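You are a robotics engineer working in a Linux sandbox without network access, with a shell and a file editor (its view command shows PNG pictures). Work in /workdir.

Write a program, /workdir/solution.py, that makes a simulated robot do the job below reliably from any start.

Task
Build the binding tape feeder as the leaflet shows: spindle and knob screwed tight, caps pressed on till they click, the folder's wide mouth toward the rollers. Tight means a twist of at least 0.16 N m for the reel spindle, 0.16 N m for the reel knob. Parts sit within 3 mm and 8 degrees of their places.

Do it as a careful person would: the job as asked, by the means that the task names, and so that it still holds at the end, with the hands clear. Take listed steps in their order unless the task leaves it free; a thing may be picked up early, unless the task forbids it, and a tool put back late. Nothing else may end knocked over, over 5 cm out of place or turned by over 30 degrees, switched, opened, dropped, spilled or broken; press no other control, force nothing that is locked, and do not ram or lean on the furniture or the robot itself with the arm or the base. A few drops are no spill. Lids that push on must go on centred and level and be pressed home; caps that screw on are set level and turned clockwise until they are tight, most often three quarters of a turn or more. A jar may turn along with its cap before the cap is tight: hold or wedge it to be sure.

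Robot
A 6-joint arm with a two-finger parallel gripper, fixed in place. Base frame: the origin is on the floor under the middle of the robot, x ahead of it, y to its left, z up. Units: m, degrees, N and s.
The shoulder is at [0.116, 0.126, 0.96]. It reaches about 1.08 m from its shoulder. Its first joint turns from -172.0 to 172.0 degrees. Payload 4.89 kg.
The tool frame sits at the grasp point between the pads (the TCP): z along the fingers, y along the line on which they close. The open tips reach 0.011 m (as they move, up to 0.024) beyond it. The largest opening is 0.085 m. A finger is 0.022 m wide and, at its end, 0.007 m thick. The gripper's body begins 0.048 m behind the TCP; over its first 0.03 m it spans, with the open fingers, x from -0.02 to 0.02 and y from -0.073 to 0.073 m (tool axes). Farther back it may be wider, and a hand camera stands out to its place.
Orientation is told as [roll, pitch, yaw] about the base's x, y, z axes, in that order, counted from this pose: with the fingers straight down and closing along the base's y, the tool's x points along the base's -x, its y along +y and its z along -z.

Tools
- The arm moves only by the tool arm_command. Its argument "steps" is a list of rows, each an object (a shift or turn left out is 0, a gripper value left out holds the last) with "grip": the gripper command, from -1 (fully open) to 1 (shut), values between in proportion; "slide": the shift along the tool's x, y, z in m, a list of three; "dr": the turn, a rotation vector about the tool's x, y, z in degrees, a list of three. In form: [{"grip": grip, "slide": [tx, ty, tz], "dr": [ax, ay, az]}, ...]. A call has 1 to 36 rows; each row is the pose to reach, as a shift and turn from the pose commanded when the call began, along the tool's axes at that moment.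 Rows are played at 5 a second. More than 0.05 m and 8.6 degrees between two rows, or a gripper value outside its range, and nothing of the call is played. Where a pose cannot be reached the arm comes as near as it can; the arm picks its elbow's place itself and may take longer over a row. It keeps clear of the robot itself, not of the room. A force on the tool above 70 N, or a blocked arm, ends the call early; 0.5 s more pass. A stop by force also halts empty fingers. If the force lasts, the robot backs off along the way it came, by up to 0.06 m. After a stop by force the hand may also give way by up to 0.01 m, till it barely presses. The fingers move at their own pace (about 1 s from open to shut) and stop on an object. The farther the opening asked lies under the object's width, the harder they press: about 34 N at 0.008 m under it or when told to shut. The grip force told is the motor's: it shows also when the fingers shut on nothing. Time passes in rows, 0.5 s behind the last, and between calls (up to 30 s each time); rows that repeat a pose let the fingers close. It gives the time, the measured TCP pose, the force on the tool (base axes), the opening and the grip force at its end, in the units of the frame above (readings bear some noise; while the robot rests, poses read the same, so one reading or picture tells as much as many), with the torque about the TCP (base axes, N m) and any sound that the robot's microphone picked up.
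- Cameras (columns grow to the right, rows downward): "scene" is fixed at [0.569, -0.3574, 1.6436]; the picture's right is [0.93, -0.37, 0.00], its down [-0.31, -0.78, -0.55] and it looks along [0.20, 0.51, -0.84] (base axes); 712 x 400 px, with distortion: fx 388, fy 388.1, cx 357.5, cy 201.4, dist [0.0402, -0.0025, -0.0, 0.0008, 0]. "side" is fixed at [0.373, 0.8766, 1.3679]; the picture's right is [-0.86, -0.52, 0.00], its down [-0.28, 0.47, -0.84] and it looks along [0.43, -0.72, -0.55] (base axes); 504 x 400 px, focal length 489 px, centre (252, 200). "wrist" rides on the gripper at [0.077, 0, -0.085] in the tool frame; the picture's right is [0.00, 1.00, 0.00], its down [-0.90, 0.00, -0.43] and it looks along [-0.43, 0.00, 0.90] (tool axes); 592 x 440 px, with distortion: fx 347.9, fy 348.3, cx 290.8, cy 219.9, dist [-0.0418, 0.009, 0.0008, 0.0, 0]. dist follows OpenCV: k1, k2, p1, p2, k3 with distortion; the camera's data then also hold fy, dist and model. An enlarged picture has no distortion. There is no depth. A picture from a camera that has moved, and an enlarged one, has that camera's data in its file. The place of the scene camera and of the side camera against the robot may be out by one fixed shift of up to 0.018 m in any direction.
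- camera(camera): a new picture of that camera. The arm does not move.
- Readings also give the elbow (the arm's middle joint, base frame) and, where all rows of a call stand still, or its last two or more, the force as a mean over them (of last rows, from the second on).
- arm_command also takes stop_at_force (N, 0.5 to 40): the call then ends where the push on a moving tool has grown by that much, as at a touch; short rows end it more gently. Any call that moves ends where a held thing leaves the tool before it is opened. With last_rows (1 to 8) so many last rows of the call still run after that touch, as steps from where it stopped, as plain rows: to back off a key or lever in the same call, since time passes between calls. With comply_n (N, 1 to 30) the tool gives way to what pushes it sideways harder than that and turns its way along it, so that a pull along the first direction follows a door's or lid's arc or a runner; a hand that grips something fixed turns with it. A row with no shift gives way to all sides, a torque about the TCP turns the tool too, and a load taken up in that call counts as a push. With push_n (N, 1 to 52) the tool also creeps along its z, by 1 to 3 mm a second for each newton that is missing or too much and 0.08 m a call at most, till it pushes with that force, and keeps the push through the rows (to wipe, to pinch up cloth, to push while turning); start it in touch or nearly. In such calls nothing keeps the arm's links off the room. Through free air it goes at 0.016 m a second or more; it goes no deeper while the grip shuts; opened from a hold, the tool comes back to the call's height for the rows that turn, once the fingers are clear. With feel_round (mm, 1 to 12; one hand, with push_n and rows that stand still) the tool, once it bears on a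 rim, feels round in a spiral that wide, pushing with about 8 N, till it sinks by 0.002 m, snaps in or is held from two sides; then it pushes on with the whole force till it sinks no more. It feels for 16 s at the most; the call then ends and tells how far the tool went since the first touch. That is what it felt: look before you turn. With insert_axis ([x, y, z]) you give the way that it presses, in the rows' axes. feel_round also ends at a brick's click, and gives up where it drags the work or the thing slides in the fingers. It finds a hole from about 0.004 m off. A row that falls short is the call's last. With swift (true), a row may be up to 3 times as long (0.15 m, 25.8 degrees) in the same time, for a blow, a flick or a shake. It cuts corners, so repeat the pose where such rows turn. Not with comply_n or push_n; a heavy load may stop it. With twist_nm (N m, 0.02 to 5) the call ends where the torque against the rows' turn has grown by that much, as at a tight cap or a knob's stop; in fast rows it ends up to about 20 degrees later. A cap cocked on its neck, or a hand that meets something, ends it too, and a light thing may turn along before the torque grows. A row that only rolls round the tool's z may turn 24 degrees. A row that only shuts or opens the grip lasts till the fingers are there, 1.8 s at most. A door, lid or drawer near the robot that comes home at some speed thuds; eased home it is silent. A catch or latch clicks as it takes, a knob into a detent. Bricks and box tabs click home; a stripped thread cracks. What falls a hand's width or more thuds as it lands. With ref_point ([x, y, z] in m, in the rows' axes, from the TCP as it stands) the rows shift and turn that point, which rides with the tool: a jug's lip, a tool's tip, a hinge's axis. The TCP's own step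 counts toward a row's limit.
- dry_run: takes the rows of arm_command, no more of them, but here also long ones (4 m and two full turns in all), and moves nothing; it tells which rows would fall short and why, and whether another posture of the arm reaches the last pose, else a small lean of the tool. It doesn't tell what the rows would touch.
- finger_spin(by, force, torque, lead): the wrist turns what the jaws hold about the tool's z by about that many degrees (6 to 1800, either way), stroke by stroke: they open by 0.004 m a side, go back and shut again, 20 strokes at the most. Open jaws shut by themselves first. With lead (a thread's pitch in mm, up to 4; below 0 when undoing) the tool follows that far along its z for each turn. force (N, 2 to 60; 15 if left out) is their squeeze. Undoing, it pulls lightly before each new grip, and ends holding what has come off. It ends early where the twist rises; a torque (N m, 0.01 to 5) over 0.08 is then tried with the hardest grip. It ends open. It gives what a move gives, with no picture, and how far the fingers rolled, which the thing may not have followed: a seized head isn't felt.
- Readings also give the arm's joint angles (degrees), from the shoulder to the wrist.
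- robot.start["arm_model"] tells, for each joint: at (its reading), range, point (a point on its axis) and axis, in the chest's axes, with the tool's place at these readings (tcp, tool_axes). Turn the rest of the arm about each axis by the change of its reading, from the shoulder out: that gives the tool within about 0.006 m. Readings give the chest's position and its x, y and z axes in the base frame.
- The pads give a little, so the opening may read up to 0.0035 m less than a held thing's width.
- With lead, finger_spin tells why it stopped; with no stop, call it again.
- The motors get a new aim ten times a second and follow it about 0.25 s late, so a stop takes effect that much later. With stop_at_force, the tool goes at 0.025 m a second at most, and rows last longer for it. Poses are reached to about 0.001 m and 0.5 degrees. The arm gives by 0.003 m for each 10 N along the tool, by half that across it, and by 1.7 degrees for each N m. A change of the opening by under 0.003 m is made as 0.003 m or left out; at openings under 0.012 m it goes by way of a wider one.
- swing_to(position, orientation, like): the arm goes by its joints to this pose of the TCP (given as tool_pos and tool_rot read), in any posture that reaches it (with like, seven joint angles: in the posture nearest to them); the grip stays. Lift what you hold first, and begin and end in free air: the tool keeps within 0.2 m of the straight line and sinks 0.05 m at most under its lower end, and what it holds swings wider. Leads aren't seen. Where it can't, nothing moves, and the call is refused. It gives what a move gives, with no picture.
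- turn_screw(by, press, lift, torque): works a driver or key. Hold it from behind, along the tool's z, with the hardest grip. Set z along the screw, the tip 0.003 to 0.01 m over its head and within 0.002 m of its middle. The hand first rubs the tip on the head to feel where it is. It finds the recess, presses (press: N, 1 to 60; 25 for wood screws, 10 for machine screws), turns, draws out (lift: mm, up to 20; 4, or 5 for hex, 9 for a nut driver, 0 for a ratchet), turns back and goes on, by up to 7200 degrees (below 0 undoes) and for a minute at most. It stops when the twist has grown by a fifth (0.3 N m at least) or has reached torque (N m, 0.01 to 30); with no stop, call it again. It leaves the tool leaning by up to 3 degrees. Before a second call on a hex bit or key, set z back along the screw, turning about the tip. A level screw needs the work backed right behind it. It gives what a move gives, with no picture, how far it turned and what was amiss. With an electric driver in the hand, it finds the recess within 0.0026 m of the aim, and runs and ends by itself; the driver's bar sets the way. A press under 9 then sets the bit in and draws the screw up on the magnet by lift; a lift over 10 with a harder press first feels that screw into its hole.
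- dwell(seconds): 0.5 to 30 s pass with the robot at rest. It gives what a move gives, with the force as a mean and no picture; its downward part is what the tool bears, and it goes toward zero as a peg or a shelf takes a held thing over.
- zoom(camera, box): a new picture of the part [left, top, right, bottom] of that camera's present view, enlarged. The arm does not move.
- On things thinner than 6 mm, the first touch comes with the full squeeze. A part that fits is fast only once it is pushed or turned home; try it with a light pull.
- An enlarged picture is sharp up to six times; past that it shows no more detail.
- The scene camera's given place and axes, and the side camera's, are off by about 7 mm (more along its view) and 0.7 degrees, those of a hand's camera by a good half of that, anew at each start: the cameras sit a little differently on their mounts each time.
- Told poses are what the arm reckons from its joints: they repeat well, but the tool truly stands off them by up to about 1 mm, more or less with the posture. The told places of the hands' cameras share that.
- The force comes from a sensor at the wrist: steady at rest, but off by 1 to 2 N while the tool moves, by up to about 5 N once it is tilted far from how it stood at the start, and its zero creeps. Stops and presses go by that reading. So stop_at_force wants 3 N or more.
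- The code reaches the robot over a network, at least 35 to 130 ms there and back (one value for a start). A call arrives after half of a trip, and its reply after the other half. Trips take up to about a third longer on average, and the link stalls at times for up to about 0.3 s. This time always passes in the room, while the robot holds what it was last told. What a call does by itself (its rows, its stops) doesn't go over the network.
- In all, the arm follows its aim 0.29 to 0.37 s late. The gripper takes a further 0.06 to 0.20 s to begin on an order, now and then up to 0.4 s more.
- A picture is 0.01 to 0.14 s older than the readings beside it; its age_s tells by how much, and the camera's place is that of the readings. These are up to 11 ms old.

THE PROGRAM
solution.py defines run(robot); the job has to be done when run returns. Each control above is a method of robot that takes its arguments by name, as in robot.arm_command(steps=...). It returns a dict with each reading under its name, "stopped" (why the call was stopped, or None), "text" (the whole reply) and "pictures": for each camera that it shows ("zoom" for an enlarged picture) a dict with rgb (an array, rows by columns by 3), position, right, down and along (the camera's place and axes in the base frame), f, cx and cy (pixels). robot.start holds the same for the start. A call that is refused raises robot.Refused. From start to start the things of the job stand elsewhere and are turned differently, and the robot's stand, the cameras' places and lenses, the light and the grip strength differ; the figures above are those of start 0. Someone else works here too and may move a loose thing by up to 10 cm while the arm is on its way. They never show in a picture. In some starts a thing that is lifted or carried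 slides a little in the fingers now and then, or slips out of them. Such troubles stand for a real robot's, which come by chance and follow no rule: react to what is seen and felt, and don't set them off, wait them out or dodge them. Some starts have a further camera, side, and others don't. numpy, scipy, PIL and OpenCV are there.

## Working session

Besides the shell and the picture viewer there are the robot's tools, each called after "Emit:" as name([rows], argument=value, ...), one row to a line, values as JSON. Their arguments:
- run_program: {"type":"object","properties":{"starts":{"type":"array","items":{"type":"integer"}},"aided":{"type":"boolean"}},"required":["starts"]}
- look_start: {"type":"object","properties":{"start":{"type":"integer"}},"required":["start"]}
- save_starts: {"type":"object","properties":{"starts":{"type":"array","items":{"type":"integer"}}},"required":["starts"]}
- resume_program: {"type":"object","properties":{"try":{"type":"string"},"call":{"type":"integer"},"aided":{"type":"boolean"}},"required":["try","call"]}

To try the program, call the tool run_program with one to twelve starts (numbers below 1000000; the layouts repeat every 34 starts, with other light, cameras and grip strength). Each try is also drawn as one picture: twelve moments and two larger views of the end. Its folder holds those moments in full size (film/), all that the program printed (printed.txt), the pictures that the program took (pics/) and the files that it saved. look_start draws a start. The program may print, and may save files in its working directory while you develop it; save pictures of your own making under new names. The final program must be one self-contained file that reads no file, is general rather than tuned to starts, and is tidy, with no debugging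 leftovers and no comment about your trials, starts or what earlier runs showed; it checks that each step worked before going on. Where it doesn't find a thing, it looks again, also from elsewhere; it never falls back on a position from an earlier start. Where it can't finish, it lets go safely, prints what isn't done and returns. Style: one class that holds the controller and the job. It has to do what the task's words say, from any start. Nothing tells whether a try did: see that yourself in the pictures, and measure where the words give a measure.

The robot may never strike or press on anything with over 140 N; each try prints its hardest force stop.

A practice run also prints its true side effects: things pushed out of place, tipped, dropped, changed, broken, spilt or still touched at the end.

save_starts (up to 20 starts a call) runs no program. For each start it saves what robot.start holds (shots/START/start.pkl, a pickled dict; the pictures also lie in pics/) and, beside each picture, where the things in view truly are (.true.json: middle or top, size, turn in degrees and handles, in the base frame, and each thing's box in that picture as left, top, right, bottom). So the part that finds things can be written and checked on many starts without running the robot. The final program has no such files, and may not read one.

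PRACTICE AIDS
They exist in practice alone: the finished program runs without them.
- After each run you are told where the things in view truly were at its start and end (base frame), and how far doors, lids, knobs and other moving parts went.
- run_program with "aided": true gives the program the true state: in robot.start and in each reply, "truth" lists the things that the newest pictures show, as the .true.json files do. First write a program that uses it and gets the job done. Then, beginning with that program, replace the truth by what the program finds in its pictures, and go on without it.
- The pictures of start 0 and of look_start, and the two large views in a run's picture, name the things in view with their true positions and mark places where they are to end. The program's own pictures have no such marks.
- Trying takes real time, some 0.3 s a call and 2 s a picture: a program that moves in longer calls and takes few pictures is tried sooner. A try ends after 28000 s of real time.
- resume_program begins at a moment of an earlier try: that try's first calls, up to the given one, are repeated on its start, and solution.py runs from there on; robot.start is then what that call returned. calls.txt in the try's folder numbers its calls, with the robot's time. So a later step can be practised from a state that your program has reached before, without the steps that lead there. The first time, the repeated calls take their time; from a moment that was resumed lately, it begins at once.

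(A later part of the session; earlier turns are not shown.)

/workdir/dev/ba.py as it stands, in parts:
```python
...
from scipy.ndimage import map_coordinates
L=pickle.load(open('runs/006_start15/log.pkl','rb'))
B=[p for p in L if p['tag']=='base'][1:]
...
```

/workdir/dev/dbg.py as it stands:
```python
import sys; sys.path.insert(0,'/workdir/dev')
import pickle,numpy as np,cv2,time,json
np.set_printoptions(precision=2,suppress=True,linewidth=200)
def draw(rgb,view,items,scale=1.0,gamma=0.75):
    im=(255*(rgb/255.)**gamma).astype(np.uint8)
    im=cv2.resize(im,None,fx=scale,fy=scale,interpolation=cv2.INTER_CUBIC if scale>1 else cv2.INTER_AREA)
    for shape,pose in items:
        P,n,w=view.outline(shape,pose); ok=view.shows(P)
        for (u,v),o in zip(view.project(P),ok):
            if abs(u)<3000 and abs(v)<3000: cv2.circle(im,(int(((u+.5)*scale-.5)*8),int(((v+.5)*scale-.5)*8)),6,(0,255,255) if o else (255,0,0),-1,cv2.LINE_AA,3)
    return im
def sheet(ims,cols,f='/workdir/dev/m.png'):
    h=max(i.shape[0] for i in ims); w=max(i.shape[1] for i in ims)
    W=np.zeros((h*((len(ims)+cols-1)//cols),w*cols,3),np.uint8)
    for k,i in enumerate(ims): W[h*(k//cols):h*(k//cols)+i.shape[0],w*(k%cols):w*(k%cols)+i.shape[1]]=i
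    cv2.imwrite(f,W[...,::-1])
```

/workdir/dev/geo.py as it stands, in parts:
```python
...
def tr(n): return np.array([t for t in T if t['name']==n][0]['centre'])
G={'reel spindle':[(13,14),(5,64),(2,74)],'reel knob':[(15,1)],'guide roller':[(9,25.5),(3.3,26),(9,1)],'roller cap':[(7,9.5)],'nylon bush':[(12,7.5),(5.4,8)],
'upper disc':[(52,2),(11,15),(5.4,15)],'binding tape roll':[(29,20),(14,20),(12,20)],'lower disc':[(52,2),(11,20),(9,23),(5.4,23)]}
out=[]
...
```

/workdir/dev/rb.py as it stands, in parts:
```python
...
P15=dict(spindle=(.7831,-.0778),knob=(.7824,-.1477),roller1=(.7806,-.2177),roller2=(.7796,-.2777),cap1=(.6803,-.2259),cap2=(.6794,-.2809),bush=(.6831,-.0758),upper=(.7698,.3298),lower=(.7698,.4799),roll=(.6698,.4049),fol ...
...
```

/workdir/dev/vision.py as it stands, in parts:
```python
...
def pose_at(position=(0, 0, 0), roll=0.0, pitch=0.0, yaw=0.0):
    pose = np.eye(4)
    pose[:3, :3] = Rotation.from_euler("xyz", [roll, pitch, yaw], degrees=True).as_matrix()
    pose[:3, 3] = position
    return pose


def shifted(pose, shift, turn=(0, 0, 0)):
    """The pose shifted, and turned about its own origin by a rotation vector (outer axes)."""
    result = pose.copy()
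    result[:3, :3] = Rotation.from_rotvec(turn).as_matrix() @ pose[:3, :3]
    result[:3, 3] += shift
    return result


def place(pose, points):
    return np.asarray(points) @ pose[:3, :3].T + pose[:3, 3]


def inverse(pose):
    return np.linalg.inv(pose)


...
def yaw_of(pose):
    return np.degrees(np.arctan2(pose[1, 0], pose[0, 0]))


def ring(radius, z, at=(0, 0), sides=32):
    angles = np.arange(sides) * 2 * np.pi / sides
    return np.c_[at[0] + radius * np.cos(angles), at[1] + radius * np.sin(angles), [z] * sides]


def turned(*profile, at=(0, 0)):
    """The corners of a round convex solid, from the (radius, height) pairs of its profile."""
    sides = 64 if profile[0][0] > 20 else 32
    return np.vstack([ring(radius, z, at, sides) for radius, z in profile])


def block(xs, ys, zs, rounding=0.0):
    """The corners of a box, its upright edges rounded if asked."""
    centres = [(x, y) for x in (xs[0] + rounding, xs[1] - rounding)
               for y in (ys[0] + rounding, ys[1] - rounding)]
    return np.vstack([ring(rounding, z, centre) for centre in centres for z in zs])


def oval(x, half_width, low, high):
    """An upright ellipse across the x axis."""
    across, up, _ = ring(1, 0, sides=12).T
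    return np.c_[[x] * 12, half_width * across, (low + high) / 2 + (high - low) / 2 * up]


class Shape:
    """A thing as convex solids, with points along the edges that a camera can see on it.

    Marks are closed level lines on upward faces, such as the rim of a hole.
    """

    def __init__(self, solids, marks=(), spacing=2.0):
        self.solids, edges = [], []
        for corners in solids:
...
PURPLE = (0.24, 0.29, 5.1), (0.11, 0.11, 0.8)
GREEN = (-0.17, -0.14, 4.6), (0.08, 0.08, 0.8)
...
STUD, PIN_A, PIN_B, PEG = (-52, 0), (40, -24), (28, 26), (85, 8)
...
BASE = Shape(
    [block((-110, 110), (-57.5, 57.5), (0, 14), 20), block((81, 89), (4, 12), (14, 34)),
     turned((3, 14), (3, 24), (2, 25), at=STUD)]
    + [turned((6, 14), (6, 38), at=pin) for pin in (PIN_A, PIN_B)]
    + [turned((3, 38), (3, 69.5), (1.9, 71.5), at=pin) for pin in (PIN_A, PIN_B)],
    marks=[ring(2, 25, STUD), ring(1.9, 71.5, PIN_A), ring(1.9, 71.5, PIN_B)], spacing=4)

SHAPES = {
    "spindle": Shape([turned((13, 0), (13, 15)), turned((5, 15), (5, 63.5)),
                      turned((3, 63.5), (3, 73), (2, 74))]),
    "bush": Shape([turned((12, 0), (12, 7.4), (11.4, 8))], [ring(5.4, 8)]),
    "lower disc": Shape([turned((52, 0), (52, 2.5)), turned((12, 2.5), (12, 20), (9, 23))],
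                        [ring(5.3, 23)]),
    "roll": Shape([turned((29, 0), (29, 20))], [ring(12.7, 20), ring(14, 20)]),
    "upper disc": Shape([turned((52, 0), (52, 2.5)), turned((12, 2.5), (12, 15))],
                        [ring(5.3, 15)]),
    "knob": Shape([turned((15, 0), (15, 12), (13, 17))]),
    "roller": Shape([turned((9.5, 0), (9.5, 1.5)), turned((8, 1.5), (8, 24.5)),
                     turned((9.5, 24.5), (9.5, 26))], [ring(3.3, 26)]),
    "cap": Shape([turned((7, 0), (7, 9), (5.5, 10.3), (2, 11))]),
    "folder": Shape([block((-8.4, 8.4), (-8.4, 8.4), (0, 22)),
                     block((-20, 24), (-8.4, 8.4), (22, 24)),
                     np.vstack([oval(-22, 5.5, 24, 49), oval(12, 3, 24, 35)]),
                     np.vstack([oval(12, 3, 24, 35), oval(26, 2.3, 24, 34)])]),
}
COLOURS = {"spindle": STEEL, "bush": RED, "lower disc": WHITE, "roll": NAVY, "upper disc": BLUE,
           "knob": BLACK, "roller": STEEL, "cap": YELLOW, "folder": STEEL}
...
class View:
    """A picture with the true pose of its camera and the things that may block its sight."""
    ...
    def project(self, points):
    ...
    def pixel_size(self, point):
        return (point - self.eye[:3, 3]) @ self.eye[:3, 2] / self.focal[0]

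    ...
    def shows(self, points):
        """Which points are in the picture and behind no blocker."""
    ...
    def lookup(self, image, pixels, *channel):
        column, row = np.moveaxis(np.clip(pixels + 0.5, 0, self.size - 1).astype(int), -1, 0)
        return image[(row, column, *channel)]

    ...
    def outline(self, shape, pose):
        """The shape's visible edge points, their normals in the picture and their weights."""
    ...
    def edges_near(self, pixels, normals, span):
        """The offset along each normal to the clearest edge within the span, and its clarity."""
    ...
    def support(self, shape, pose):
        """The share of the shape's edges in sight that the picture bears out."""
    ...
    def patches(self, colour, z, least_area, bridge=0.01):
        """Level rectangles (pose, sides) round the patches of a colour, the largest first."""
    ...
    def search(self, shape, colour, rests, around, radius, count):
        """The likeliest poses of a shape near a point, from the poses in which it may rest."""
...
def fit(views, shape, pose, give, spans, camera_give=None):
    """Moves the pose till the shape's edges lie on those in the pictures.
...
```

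```bash
cd /workdir; python3 - <<'E'
import re
s=open('dev/vision.py').read()
s=s.replace('''    [block((-110, 110), (-57.5, 57.5), (0, 14), 20), block((81, 89), (4, 12), (14, 34)),
     turned((3, 14), (3, 24), (2, 25), at=STUD)]''','''    [np.vstack([block((inset - 110, 110 - inset), (inset - 57.5, 57.5 - inset), zs, 20 - inset)
                for inset, zs in ((0, (2, 12.5)), (0.45, (0.8, 13.55)), (1.5, (0, 14)))]),
     block((81.2, 88.8), (4.2, 11.8), (14, 33.9)), turned((3, 14), (3, 24.6), (2, 25.6), at=STUD)]''').replace('ring(2, 25, STUD)','ring(2, 25.6, STUD)')
open('dev/vision.py','w').write(s)
E
cat > dev/t.py <<'E'
from dbg import *
from vision import *
from rb import P15
L=pickle.load(open('runs/006_start15/log.pkl','rb'))
C=shifted(np.eye(4),np.array([-.6,.6,-5.0])*1e-3,np.radians([-.1,-.1,-.15]))
ims=[]
for tag,k,p in (('reel spindle','spindle','spindle'),('reel knob','knob','knob'),('guide roller','roller','roller1'),('roller cap','cap','cap1'),('nylon bush','bush','bush'),('tape folder','folder','folder'),('upper disc','upper disc','upper'),('lower disc','lower disc','lower'),('binding tape roll','roll','roll')):
    pics=[q for q in L if q['tag']==tag]; V=[View(q,C,0,[]) for q in pics]; S=SHAPES[k]
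    P0=pose_at((*P15[p],.7558),yaw=-90.6)
    if k=='folder': P0=P0@pose_at((-.002,0,0))
    P=fit(V,S,P0,(3,3,3,0,0,5*(k=='folder')),(2,1.5,1,.5,.4,.4))
    print(k,(P-P0)[:3,3]*1e3,round(yaw_of(P),2),np.array([v.support(S,P) for v in V]),'single',[((fit([v],S,P,(3,3,0,0,0,0),(1,.5,.4))-P)[:2,3]*1e3).round(2).tolist() for v in V])
    G={}
    for v in V:
        pts,n,w=v.outline(S,P); ok=v.shows(pts); pts,n=pts[ok],n[ok]; px=v.project(pts); ps=v.pixel_size(P[:3,3])
        o,c=v.edges_near(px,n,.001/ps); loc=place(inverse(P),pts)*1e3
        for l,oo,cc,nn,q,pp in zip(loc,o,c,n,px,pts):
            out=P[:3,:3]@np.r_[l[:2],0]/np.hypot(*l[:2]); s=(v.project(pp+out*1e-3)-q)@nn
            if cc>.5: G.setdefault((float(round(np.hypot(*l[:2]),1)),float(round(l[2],1)),'FN'[int(out@(v.eye[:3,3]-pp)>0)]),[]).append(oo*np.sign(s)*ps*1e3)
    if k!='folder': print('    ','  '.join('r%s z%s%s %.2f'%(*g,np.median(G[g])) for g in sorted(G) if len(G[g])>12))
    for i in (0,2): ims.append(draw(pics[i]['rgb'],V[i],[(S,P)],1)[:,90:500])
sheet(ims[:12],4); sheet(ims[12:],3,'dev/m2.png')
E
python3 dev/t.py
```

```text
spindle [-0.22  0.01  0.23] -90.6 [0.8  0.89 0.82] single [[0.04, 0.08], [-0.39, -0.1], [0.02, 0.06]]
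     r2.0 z74.0F -0.16  r3.0 z63.5N 0.10  r3.0 z73.0F -0.15  r5.0 z15.0N -0.06  r5.0 z63.5F -0.30  r5.0 z63.5N -0.23  r13.0 z0.0N -0.24  r13.0 z15.0F 0.10  r13.0 z15.0N 0.02
knob [-0.24  0.04 -0.93] -90.6 [0.81 0.64 0.69] single [[0.18, 0.07], [0.52, -0.15], [-0.36, 0.14]]
     r13.0 z17.0F -0.40  r13.0 z17.0N 0.13  r14.9 z0.0N -0.49  r14.9 z12.0F -0.09
roller [-0.08 -0.03  0.33] -90.6 [0.99 0.89 0.92] single [[0.08, 0.05], [-0.73, -0.21], [0.01, 0.1]]
     r3.3 z26.0F 0.10  r3.3 z26.0N -0.04  r8.0 z1.5N -0.19  r9.5 z0.0N -0.18  r9.5 z1.5F 0.13  r9.5 z1.5N 0.10  r9.5 z24.5N -0.33  r9.5 z26.0F -0.09  r9.5 z26.0N 0.25
cap [0.02 0.03 0.23] -90.6 [1. 1. 1.] single [[0.08, 0.02], [-0.05, -0.09], [-0.11, 0.04]]
     r7.0 z0.0N -0.03  r7.0 z9.0F 0.01
bush [-0.02  0.1   0.12] -90.6 [0.99 1.   1.  ] single [[-0.05, 0.07], [-0.07, -0.36], [0.07, -0.0]]
     r5.4 z8.0F 0.03  r5.4 z8.0N 0.06  r11.4 z8.0F 0.04  r12.0 z0.0N -0.01  r12.0 z7.4F -0.01
folder [ 0.64 -0.25 -0.78] -90.72 [0.81 0.78 0.66] single [[0.02, 0.39], [-0.0, -0.04], [0.04, 1.19]]
upper disc [-0.03  0.14 -0.21] -90.6 [0.9  0.76 0.76] single [[0.12, 0.12], [-0.06, -0.18], [-0.14, -0.03]]
     r5.3 z15.0F 0.09  r5.3 z15.0N -0.06  r12.0 z2.5N -0.38  r12.0 z15.0F -0.37  r12.0 z15.0N 0.21  r51.9 z0.0N -0.33  r51.9 z2.5F 0.04  r51.9 z2.5N 0.12  r52.0 z0.0N -0.24  r52.0 z2.5F 0.03  r52.0 z2.5N 0.08
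lower disc [-0.02  0.17  0.08] -90.6 [0.97 0.69 0.76] single [[-0.07, 0.13], [-0.1, -0.42], [0.1, -0.38]]
     r5.3 z23.0F 0.17  r5.3 z23.0N -0.15  r12.0 z2.5N -0.07  r12.0 z20.0F 0.11  r51.9 z0.0N -0.10  r51.9 z2.5F 0.02  r51.9 z2.5N 0.32  r52.0 z0.0N -0.18  r52.0 z2.5F 0.01  r52.0 z2.5N 0.29
roll [-0.07 -0.05  0.01] -90.6 [0.94 0.91 0.97] single [[-0.04, 0.01], [0.01, -0.12], [0.05, 0.25]]
     r12.7 z20.0F -0.06  r12.7 z20.0N -0.17  r13.9 z20.0F 0.18  r13.9 z20.0N 0.32  r29.0 z0.0N -0.14  r29.0 z20.0F -0.24  r29.0 z20.0N -0.02
```

View /workdir/dev/m.png

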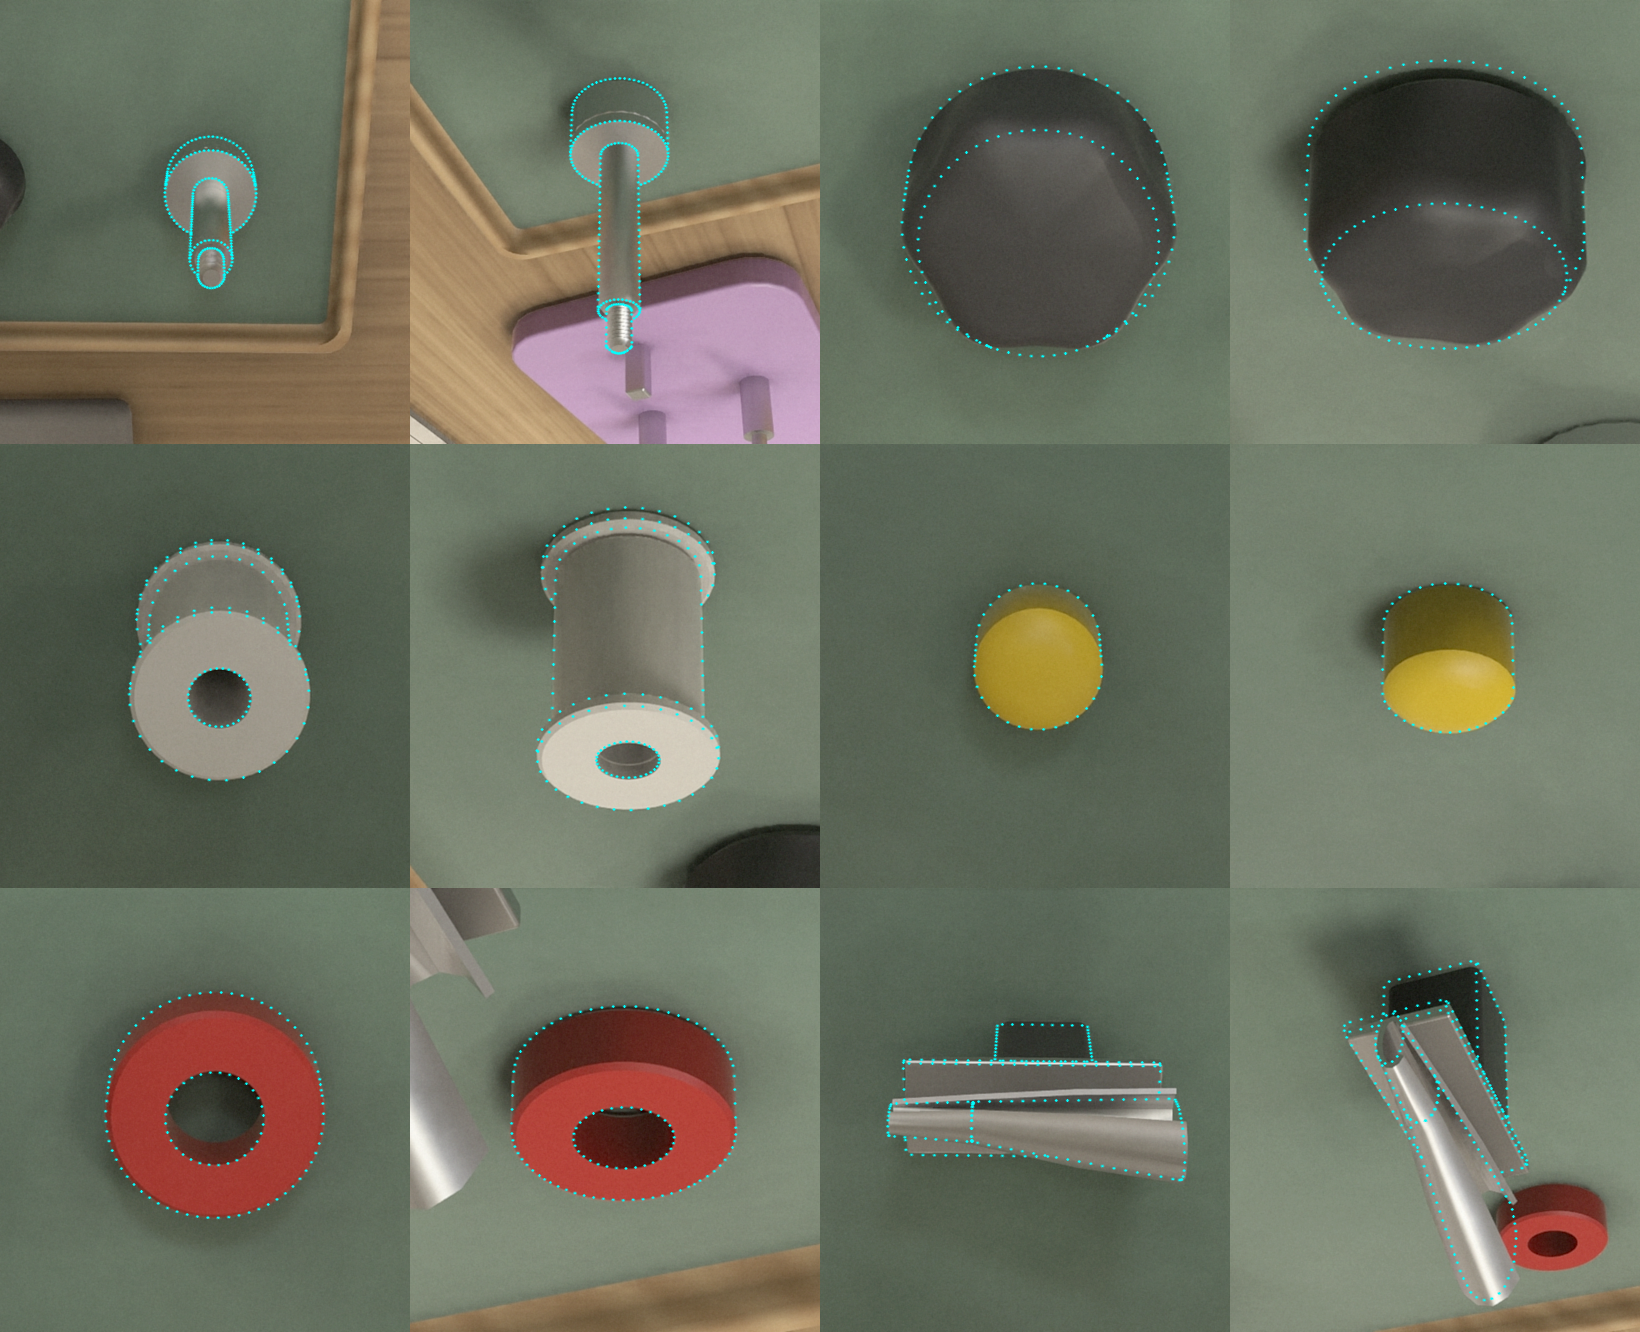

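View /workdir/dev/m2.png

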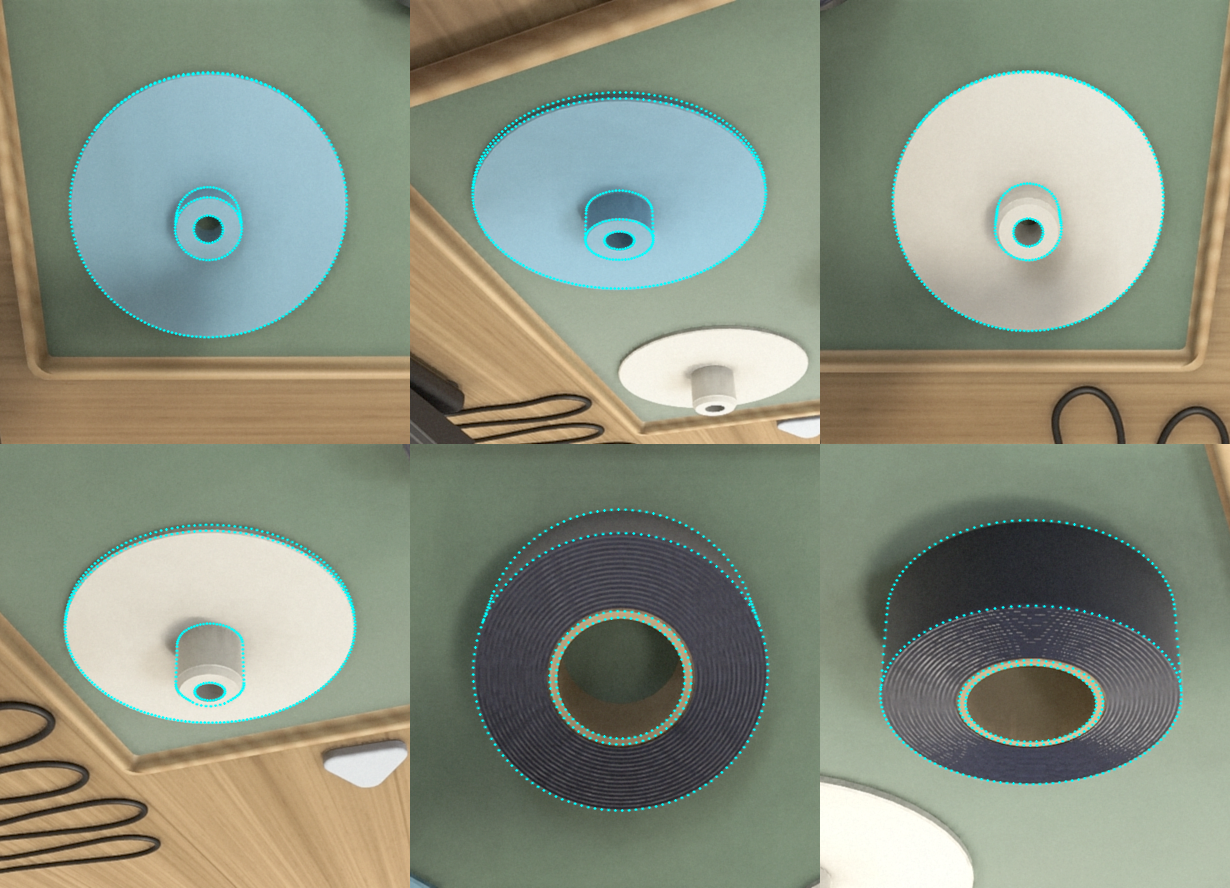

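```bash
cd /workdir; python3 - <<'E'
s=open('dev/vision.py').read()
a=s.index('SHAPES = {'); b=s.index('COLOURS = ')
s=s[:a]+'''SHAPES = {
    "spindle": Shape([turned((12.8, 0), (13, 15)), turned((5, 15), (5, 62.7), (4.2, 63.5)),
                      turned((3, 63.5), (3, 73), (2, 74))]),
    "bush": Shape([turned((12, 0), (12, 7.4), (11.4, 8))], [ring(5.4, 8), ring(11.7, 7.7)]),
    "lower disc": Shape([turned((52, 0.3), (52, 2.3)), turned((12, 2.3), (12, 20), (9, 23))],
                        [ring(5.3, 23)]),
    "roll": Shape([turned((28.9, 0), (28.9, 20))], [ring(12.6, 20), ring(14.2, 20)]),
    "upper disc": Shape([turned((52, 0.3), (52, 2.3)), turned((12, 2.3), (12, 14.3), (11.3, 15))],
                        [ring(5.3, 15), ring(11.7, 14.7)]),
    "knob": Shape([turned((14, 0), (14.9, 1), (14.5, 13.5), (13.3, 16), (9, 17))]),
    "roller": Shape([turned((9.4, 0.2), (9.5, 1.6)), turned((8, 1.6), (8, 24.5)),
                     turned((9.4, 24.5), (9.4, 25.8))], [ring(3.3, 26)]),
    "cap": Shape([turned((7, 0), (7, 9), (5, 10.1), (2, 10.9))], [ring(7, 9)]),
    "folder": Shape([block((-8.4, 8.4), (-8.4, 8.4), (0, 22), 2),
                     block((-19.9, 23.9), (-8.3, 8.3), (22.1, 23.9)),
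                     np.vstack([slot(-22, 5.2, 49), slot(-7, 5, 43), slot(16, 2.2, 33.5)]),
                     np.vstack([slot(4, 3.1, 36.3), slot(26, 2.2, 34)])]),
}
'''+s[b:]
a=s.index('def oval'); b=s.index('class Shape')
s=s[:a]+'''def slot(x, radius, top):
    """A cross-section of the folder's funnel: upright, with round ends, standing on its plate."""
    across, up, _ = ring(radius, 0, sides=16).T
    return np.vstack([np.c_[[x] * 16, across, up + z] for z in (24 + radius, top - radius)])


'''+s[b:]
open('dev/vision.py','w').write(s)
E
python3 dev/t.py | grep -v '^    '
cat > dev/t2.py <<'E'
from dbg import *
from vision import *
N={'reel spindle':'spindle','reel knob':'knob','guide roller':'roller','roller cap':'cap','nylon bush':'bush','tape folder':'folder','upper disc':'upper disc','lower disc':'lower disc','binding tape roll':'roll'}
for st in (0,3,4,5,9,11,13,16):
    L=pickle.load(open(f'runs/011_start{st}/log.pkl','rb'))
    T=json.load(open(f'shots/{st}/pics/000_scene.true.json'))['things']
    v=View(L[0],np.eye(4),0,[])
    pp=v.patches(PURPLE,.764,.004)
    b=pp[0][0]; px=v.project(place(b,ring(.03,0))); cast=np.median(v.lookup(v.tone,px),0)-PURPLE[0]; cast[2]=0
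    v=View(L[0],np.eye(4),cast,[])
    print(st,'base',[(p[:2,3].round(3).tolist(),round(yaw_of(p)),(s*1e3).round().tolist()) for p,s in pp],cast,'trays',[(p[:2,3].round(3).tolist(),round(yaw_of(p)),(s*1e3).round().tolist()) for p,s in v.patches(GREEN,.755,.01)])
    for q,kinds in ((L[1],('lower disc','roll','upper disc')),(L[2],('spindle','bush','knob','roller','cap','folder'))):
        v=View(q,np.eye(4),cast,[]); tray,s=v.patches(GREEN,.755,.01)[0]; out=[]; t0=time.time()
        for k in kinds:
            rests=[pose_at(yaw=y) for y in (range(0,360,12) if k=='folder' else [0])]
            tr=[t['centre'][:2] for t in T if N.get(t['name'])==k]; res=[]
            for p in v.search(SHAPES[k],COLOURS[k],rests,tray[:3,3],.22,4):
                p=fit([v],SHAPES[k],p,(3,3,2,0,0,8*(k=='folder')),(3,2,1))
                good=min([np.linalg.norm(p[:2,3]-c) for c in tr]+[1])<.012 and (k!='folder' or abs(yaw_of(p)+90)<20)
                res.append('%.2f%s'%(v.support(SHAPES[k],p),'*' if good else ''))
            out.append(k[:5]+' '+' '.join(res))
        print('   ',(s*1e3).round(),' | '.join(out),'%.1fs'%(time.time()-t0))
E
python3 dev/t2.py
```

```text
spindle [-0.21  0.01  0.25] -90.6 [0.85 0.91 0.85] single [[0.03, 0.07], [-0.38, -0.11], [0.03, 0.07]]
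knob [-0.5   0.04 -0.6 ] -90.6 [0.86 0.88 0.92] single [[0.01, 0.11], [0.17, -0.21], [-0.12, -0.0]]
roller [-0.06 -0.06  0.49] -90.6 [0.99 0.84 0.96] single [[0.04, 0.09], [-1.04, -0.19], [-0.05, -0.02]]
cap [-0.02  0.02  0.14] -90.6 [1. 1. 1.] single [[0.07, 0.03], [-0.27, -0.1], [-0.11, -0.03]]
bush [0.   0.04 0.2 ] -90.6 [0.95 0.98 0.96] single [[-0.05, 0.14], [-0.16, -0.29], [0.04, 0.02]]
folder [ 0.28 -0.08  0.01] -90.76 [0.87 0.74 0.93] single [[0.03, 0.1], [-0.59, -0.18], [-0.03, 0.08]]
upper disc [-0.01  0.18 -0.14] -90.6 [0.94 0.77 0.65] single [[0.1, 0.06], [-0.08, -0.14], [-0.12, 0.02]]
lower disc [-0.04  0.15  0.25] -90.6 [0.97 0.73 0.77] single [[-0.07, 0.15], [-0.01, -0.39], [0.28, -0.12]]
roll [-0.11 -0.03 -0.03] -90.6 [0.99 0.99 0.98] single [[-0.01, 0.04], [-0.1, -0.14], [0.05, 0.15]]
0 base [([0.895, 0.172], 99, [225.0, 124.0])] [-0.01  0.01  0.  ] trays [([0.816, -0.15], 90, [285.0, 205.0]), ([0.834, 0.486], 87, [287.0, 207.0])]
    [293. 210.] lower 0.96* 0.39 0.19 0.18 | roll 0.77* 0.24 0.24 0.33 | upper 0.99* 0.13 0.16 0.15 0.6s
    [290. 208.] spind 0.74* 0.17 0.43* 0.31 | bush 0.95* 0.13 0.12 0.13 | knob 1.00* 0.44 0.64 0.52 | rolle 0.81* 0.80* 0.30* 0.44 | cap 0.89* 0.83* 0.83* 0.89* | folde 0.56 0.77* 0.39 0.32 4.7s
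3 base [([0.957, 0.073], 97, [221.0, 122.0])] [-0.05  0.03  0.  ] trays [([0.866, -0.233], 90, [283.0, 202.0]), ([0.868, 0.393], 91, [284.0, 204.0])]
    [286. 206.] lower 0.91* 0.19 0.31 0.29 | roll 0.86* 0.28 0.18 0.17 | upper 0.89* 0.31 0.22 0.17 0.6s
    [285. 205.] spind 0.81* 0.48* 0.43* 0.27 | bush 0.97* 0.31 0.13 0.08 | knob 0.99* 0.50 0.43 0.40 | rolle 0.88* 0.83* 0.88* 0.32 | cap 0.91* 0.85* 0.91* 0.85* | folde 0.68 0.80* 0.31 0.35 4.7s
4 base [([0.919, 0.112], 99, [219.0, 120.0])] [-0.01  0.02  0.  ] trays [([0.885, -0.182], 90, [278.0, 200.0]), ([0.878, 0.417], 91, [279.0, 199.0])]
    [280. 200.] lower 0.94* 0.26 0.29 0.28 | roll 0.73* 0.23 0.23 0.22 | upper 0.96* 0.19 0.14 0.13 0.6s
    [278. 200.] spind 0.68* 0.42 0.27 0.45* | bush 0.99* 0.87* 0.36 0.31 | knob 0.82* 0.44 0.47 0.38 | rolle 0.88* 0.85* 0.88* 0.27* | cap 0.84* 0.82* 0.84* 0.82* | folde 0.66* 0.50 0.21 0.48 6.1s
5 base [([0.8, 0.064], 81, [220.0, 121.0])] [0.01 0.05 0.  ] trays [([0.727, -0.219], 90, [277.0, 200.0]), ([0.718, 0.36], 88, [283.0, 203.0])]
    [282. 202.] lower 0.96* 0.28 0.18 0.14 | roll 0.99* 0.25 0.27 0.25 | upper 0.98* 0.17 0.18 0.16 0.6s
    [280. 202.] spind 0.78* 0.51* 0.39 0.45* | bush 0.98* 0.20 0.30 0.24 | knob 0.97* 0.41 0.52 0.44 | rolle 0.89* 0.91* 0.92* 0.31* | cap 0.87* 0.84* 0.87* 0.84* | folde 0.73* 0.60 0.62 0.23 5.2s
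9 base [([0.897, 0.108], 92, [225.0, 127.0])] [-0.05  0.04  0.  ] trays [([0.828, -0.194], 93, [289.0, 207.0]), ([0.815, 0.418], 95, [285.0, 203.0])]
    [292. 210.] lower 0.94* 0.26 0.20 0.26 | roll 0.82* 0.25 0.27 0.33 | upper 0.97* 0.09 0.10 0.15 0.7s
    [291. 209.] spind 0.76* 0.45* 0.26 0.25 | bush 0.96* 0.17 0.28 0.14 | knob 1.00* 0.45 0.45 0.53 | rolle 0.89* 0.81* 0.86* 0.81* | cap 0.91* 0.86* 0.91* 0.86* | folde 0.68* 0.52 0.27 0.36 5.7s
11 base [([0.944, 0.116], 83, [220.0, 119.0])] [ 0.04 -0.07  0.  ] trays [([0.881, -0.177], 91, [283.0, 202.0]), ([0.89, 0.417], 90, [277.0, 200.0])]
    [285. 202.] lower 0.94* 0.29 0.27 0.23 | roll 0.63* 0.27 0.27 0.21 | upper 0.96* 0.14 0.19 0.12 0.6s
    [284. 204.] spind 0.76* 0.45* 0.40* 0.30 | bush 0.96* 0.96* 0.25 0.24 | knob 1.00* 0.54 0.49 0.40 | rolle 0.86* 0.89* 0.24* 0.29* | cap 0.88* 0.84* 0.88* 0.88* | folde 0.75* 0.56 0.34 0.36 5.8s
13 base [([0.819, 0.12], 90, [217.0, 118.0])] [0.01 0.   0.  ] trays [([0.773, -0.166], 88, [279.0, 200.0]), ([0.775, 0.396], 90, [280.0, 200.0])]
    [277. 200.] lower 0.96* 0.19 0.34 0.31 | roll 0.91* 0.23 0.24 0.31 | upper 0.93* 0.16 0.21 0.13 0.6s
    [282. 202.] spind 0.70* 0.43* 0.45 0.28 | bush 0.99* 0.33* 0.24 0.29 | knob 0.90* 0.53 0.78 0.37 | rolle 0.86* 0.83* 0.36 0.32 | cap 0.84* 0.86* 0.86* 0.84* | folde 0.86* 0.57 0.19 0.49 6.2s
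16 base [([0.834, 0.274], 91, [218.0, 114.0])] [-0.02 -0.09  0.  ] trays [([0.76, -0.014], 89, [282.0, 201.0]), ([0.767, 0.519], 92, [203.0, 200.0])]
    [283. 204.] lower 0.92* 0.27 0.28 0.32 | roll 0.68* 0.21 0.18 0.22* | upper 0.97* 0.15 0.16 0.21 0.5s
    [283. 204.] spind 0.75* 0.49* 0.41 0.22 | bush 0.98* 0.25 0.21 0.25* | knob 0.97* 0.74 0.69 0.44 | rolle 0.84* 0.82* 0.83* 0.38 | cap 0.92* 0.88* 0.89* 0.92* | folde 0.65 0.79* 0.24 0.30 4.7s
```

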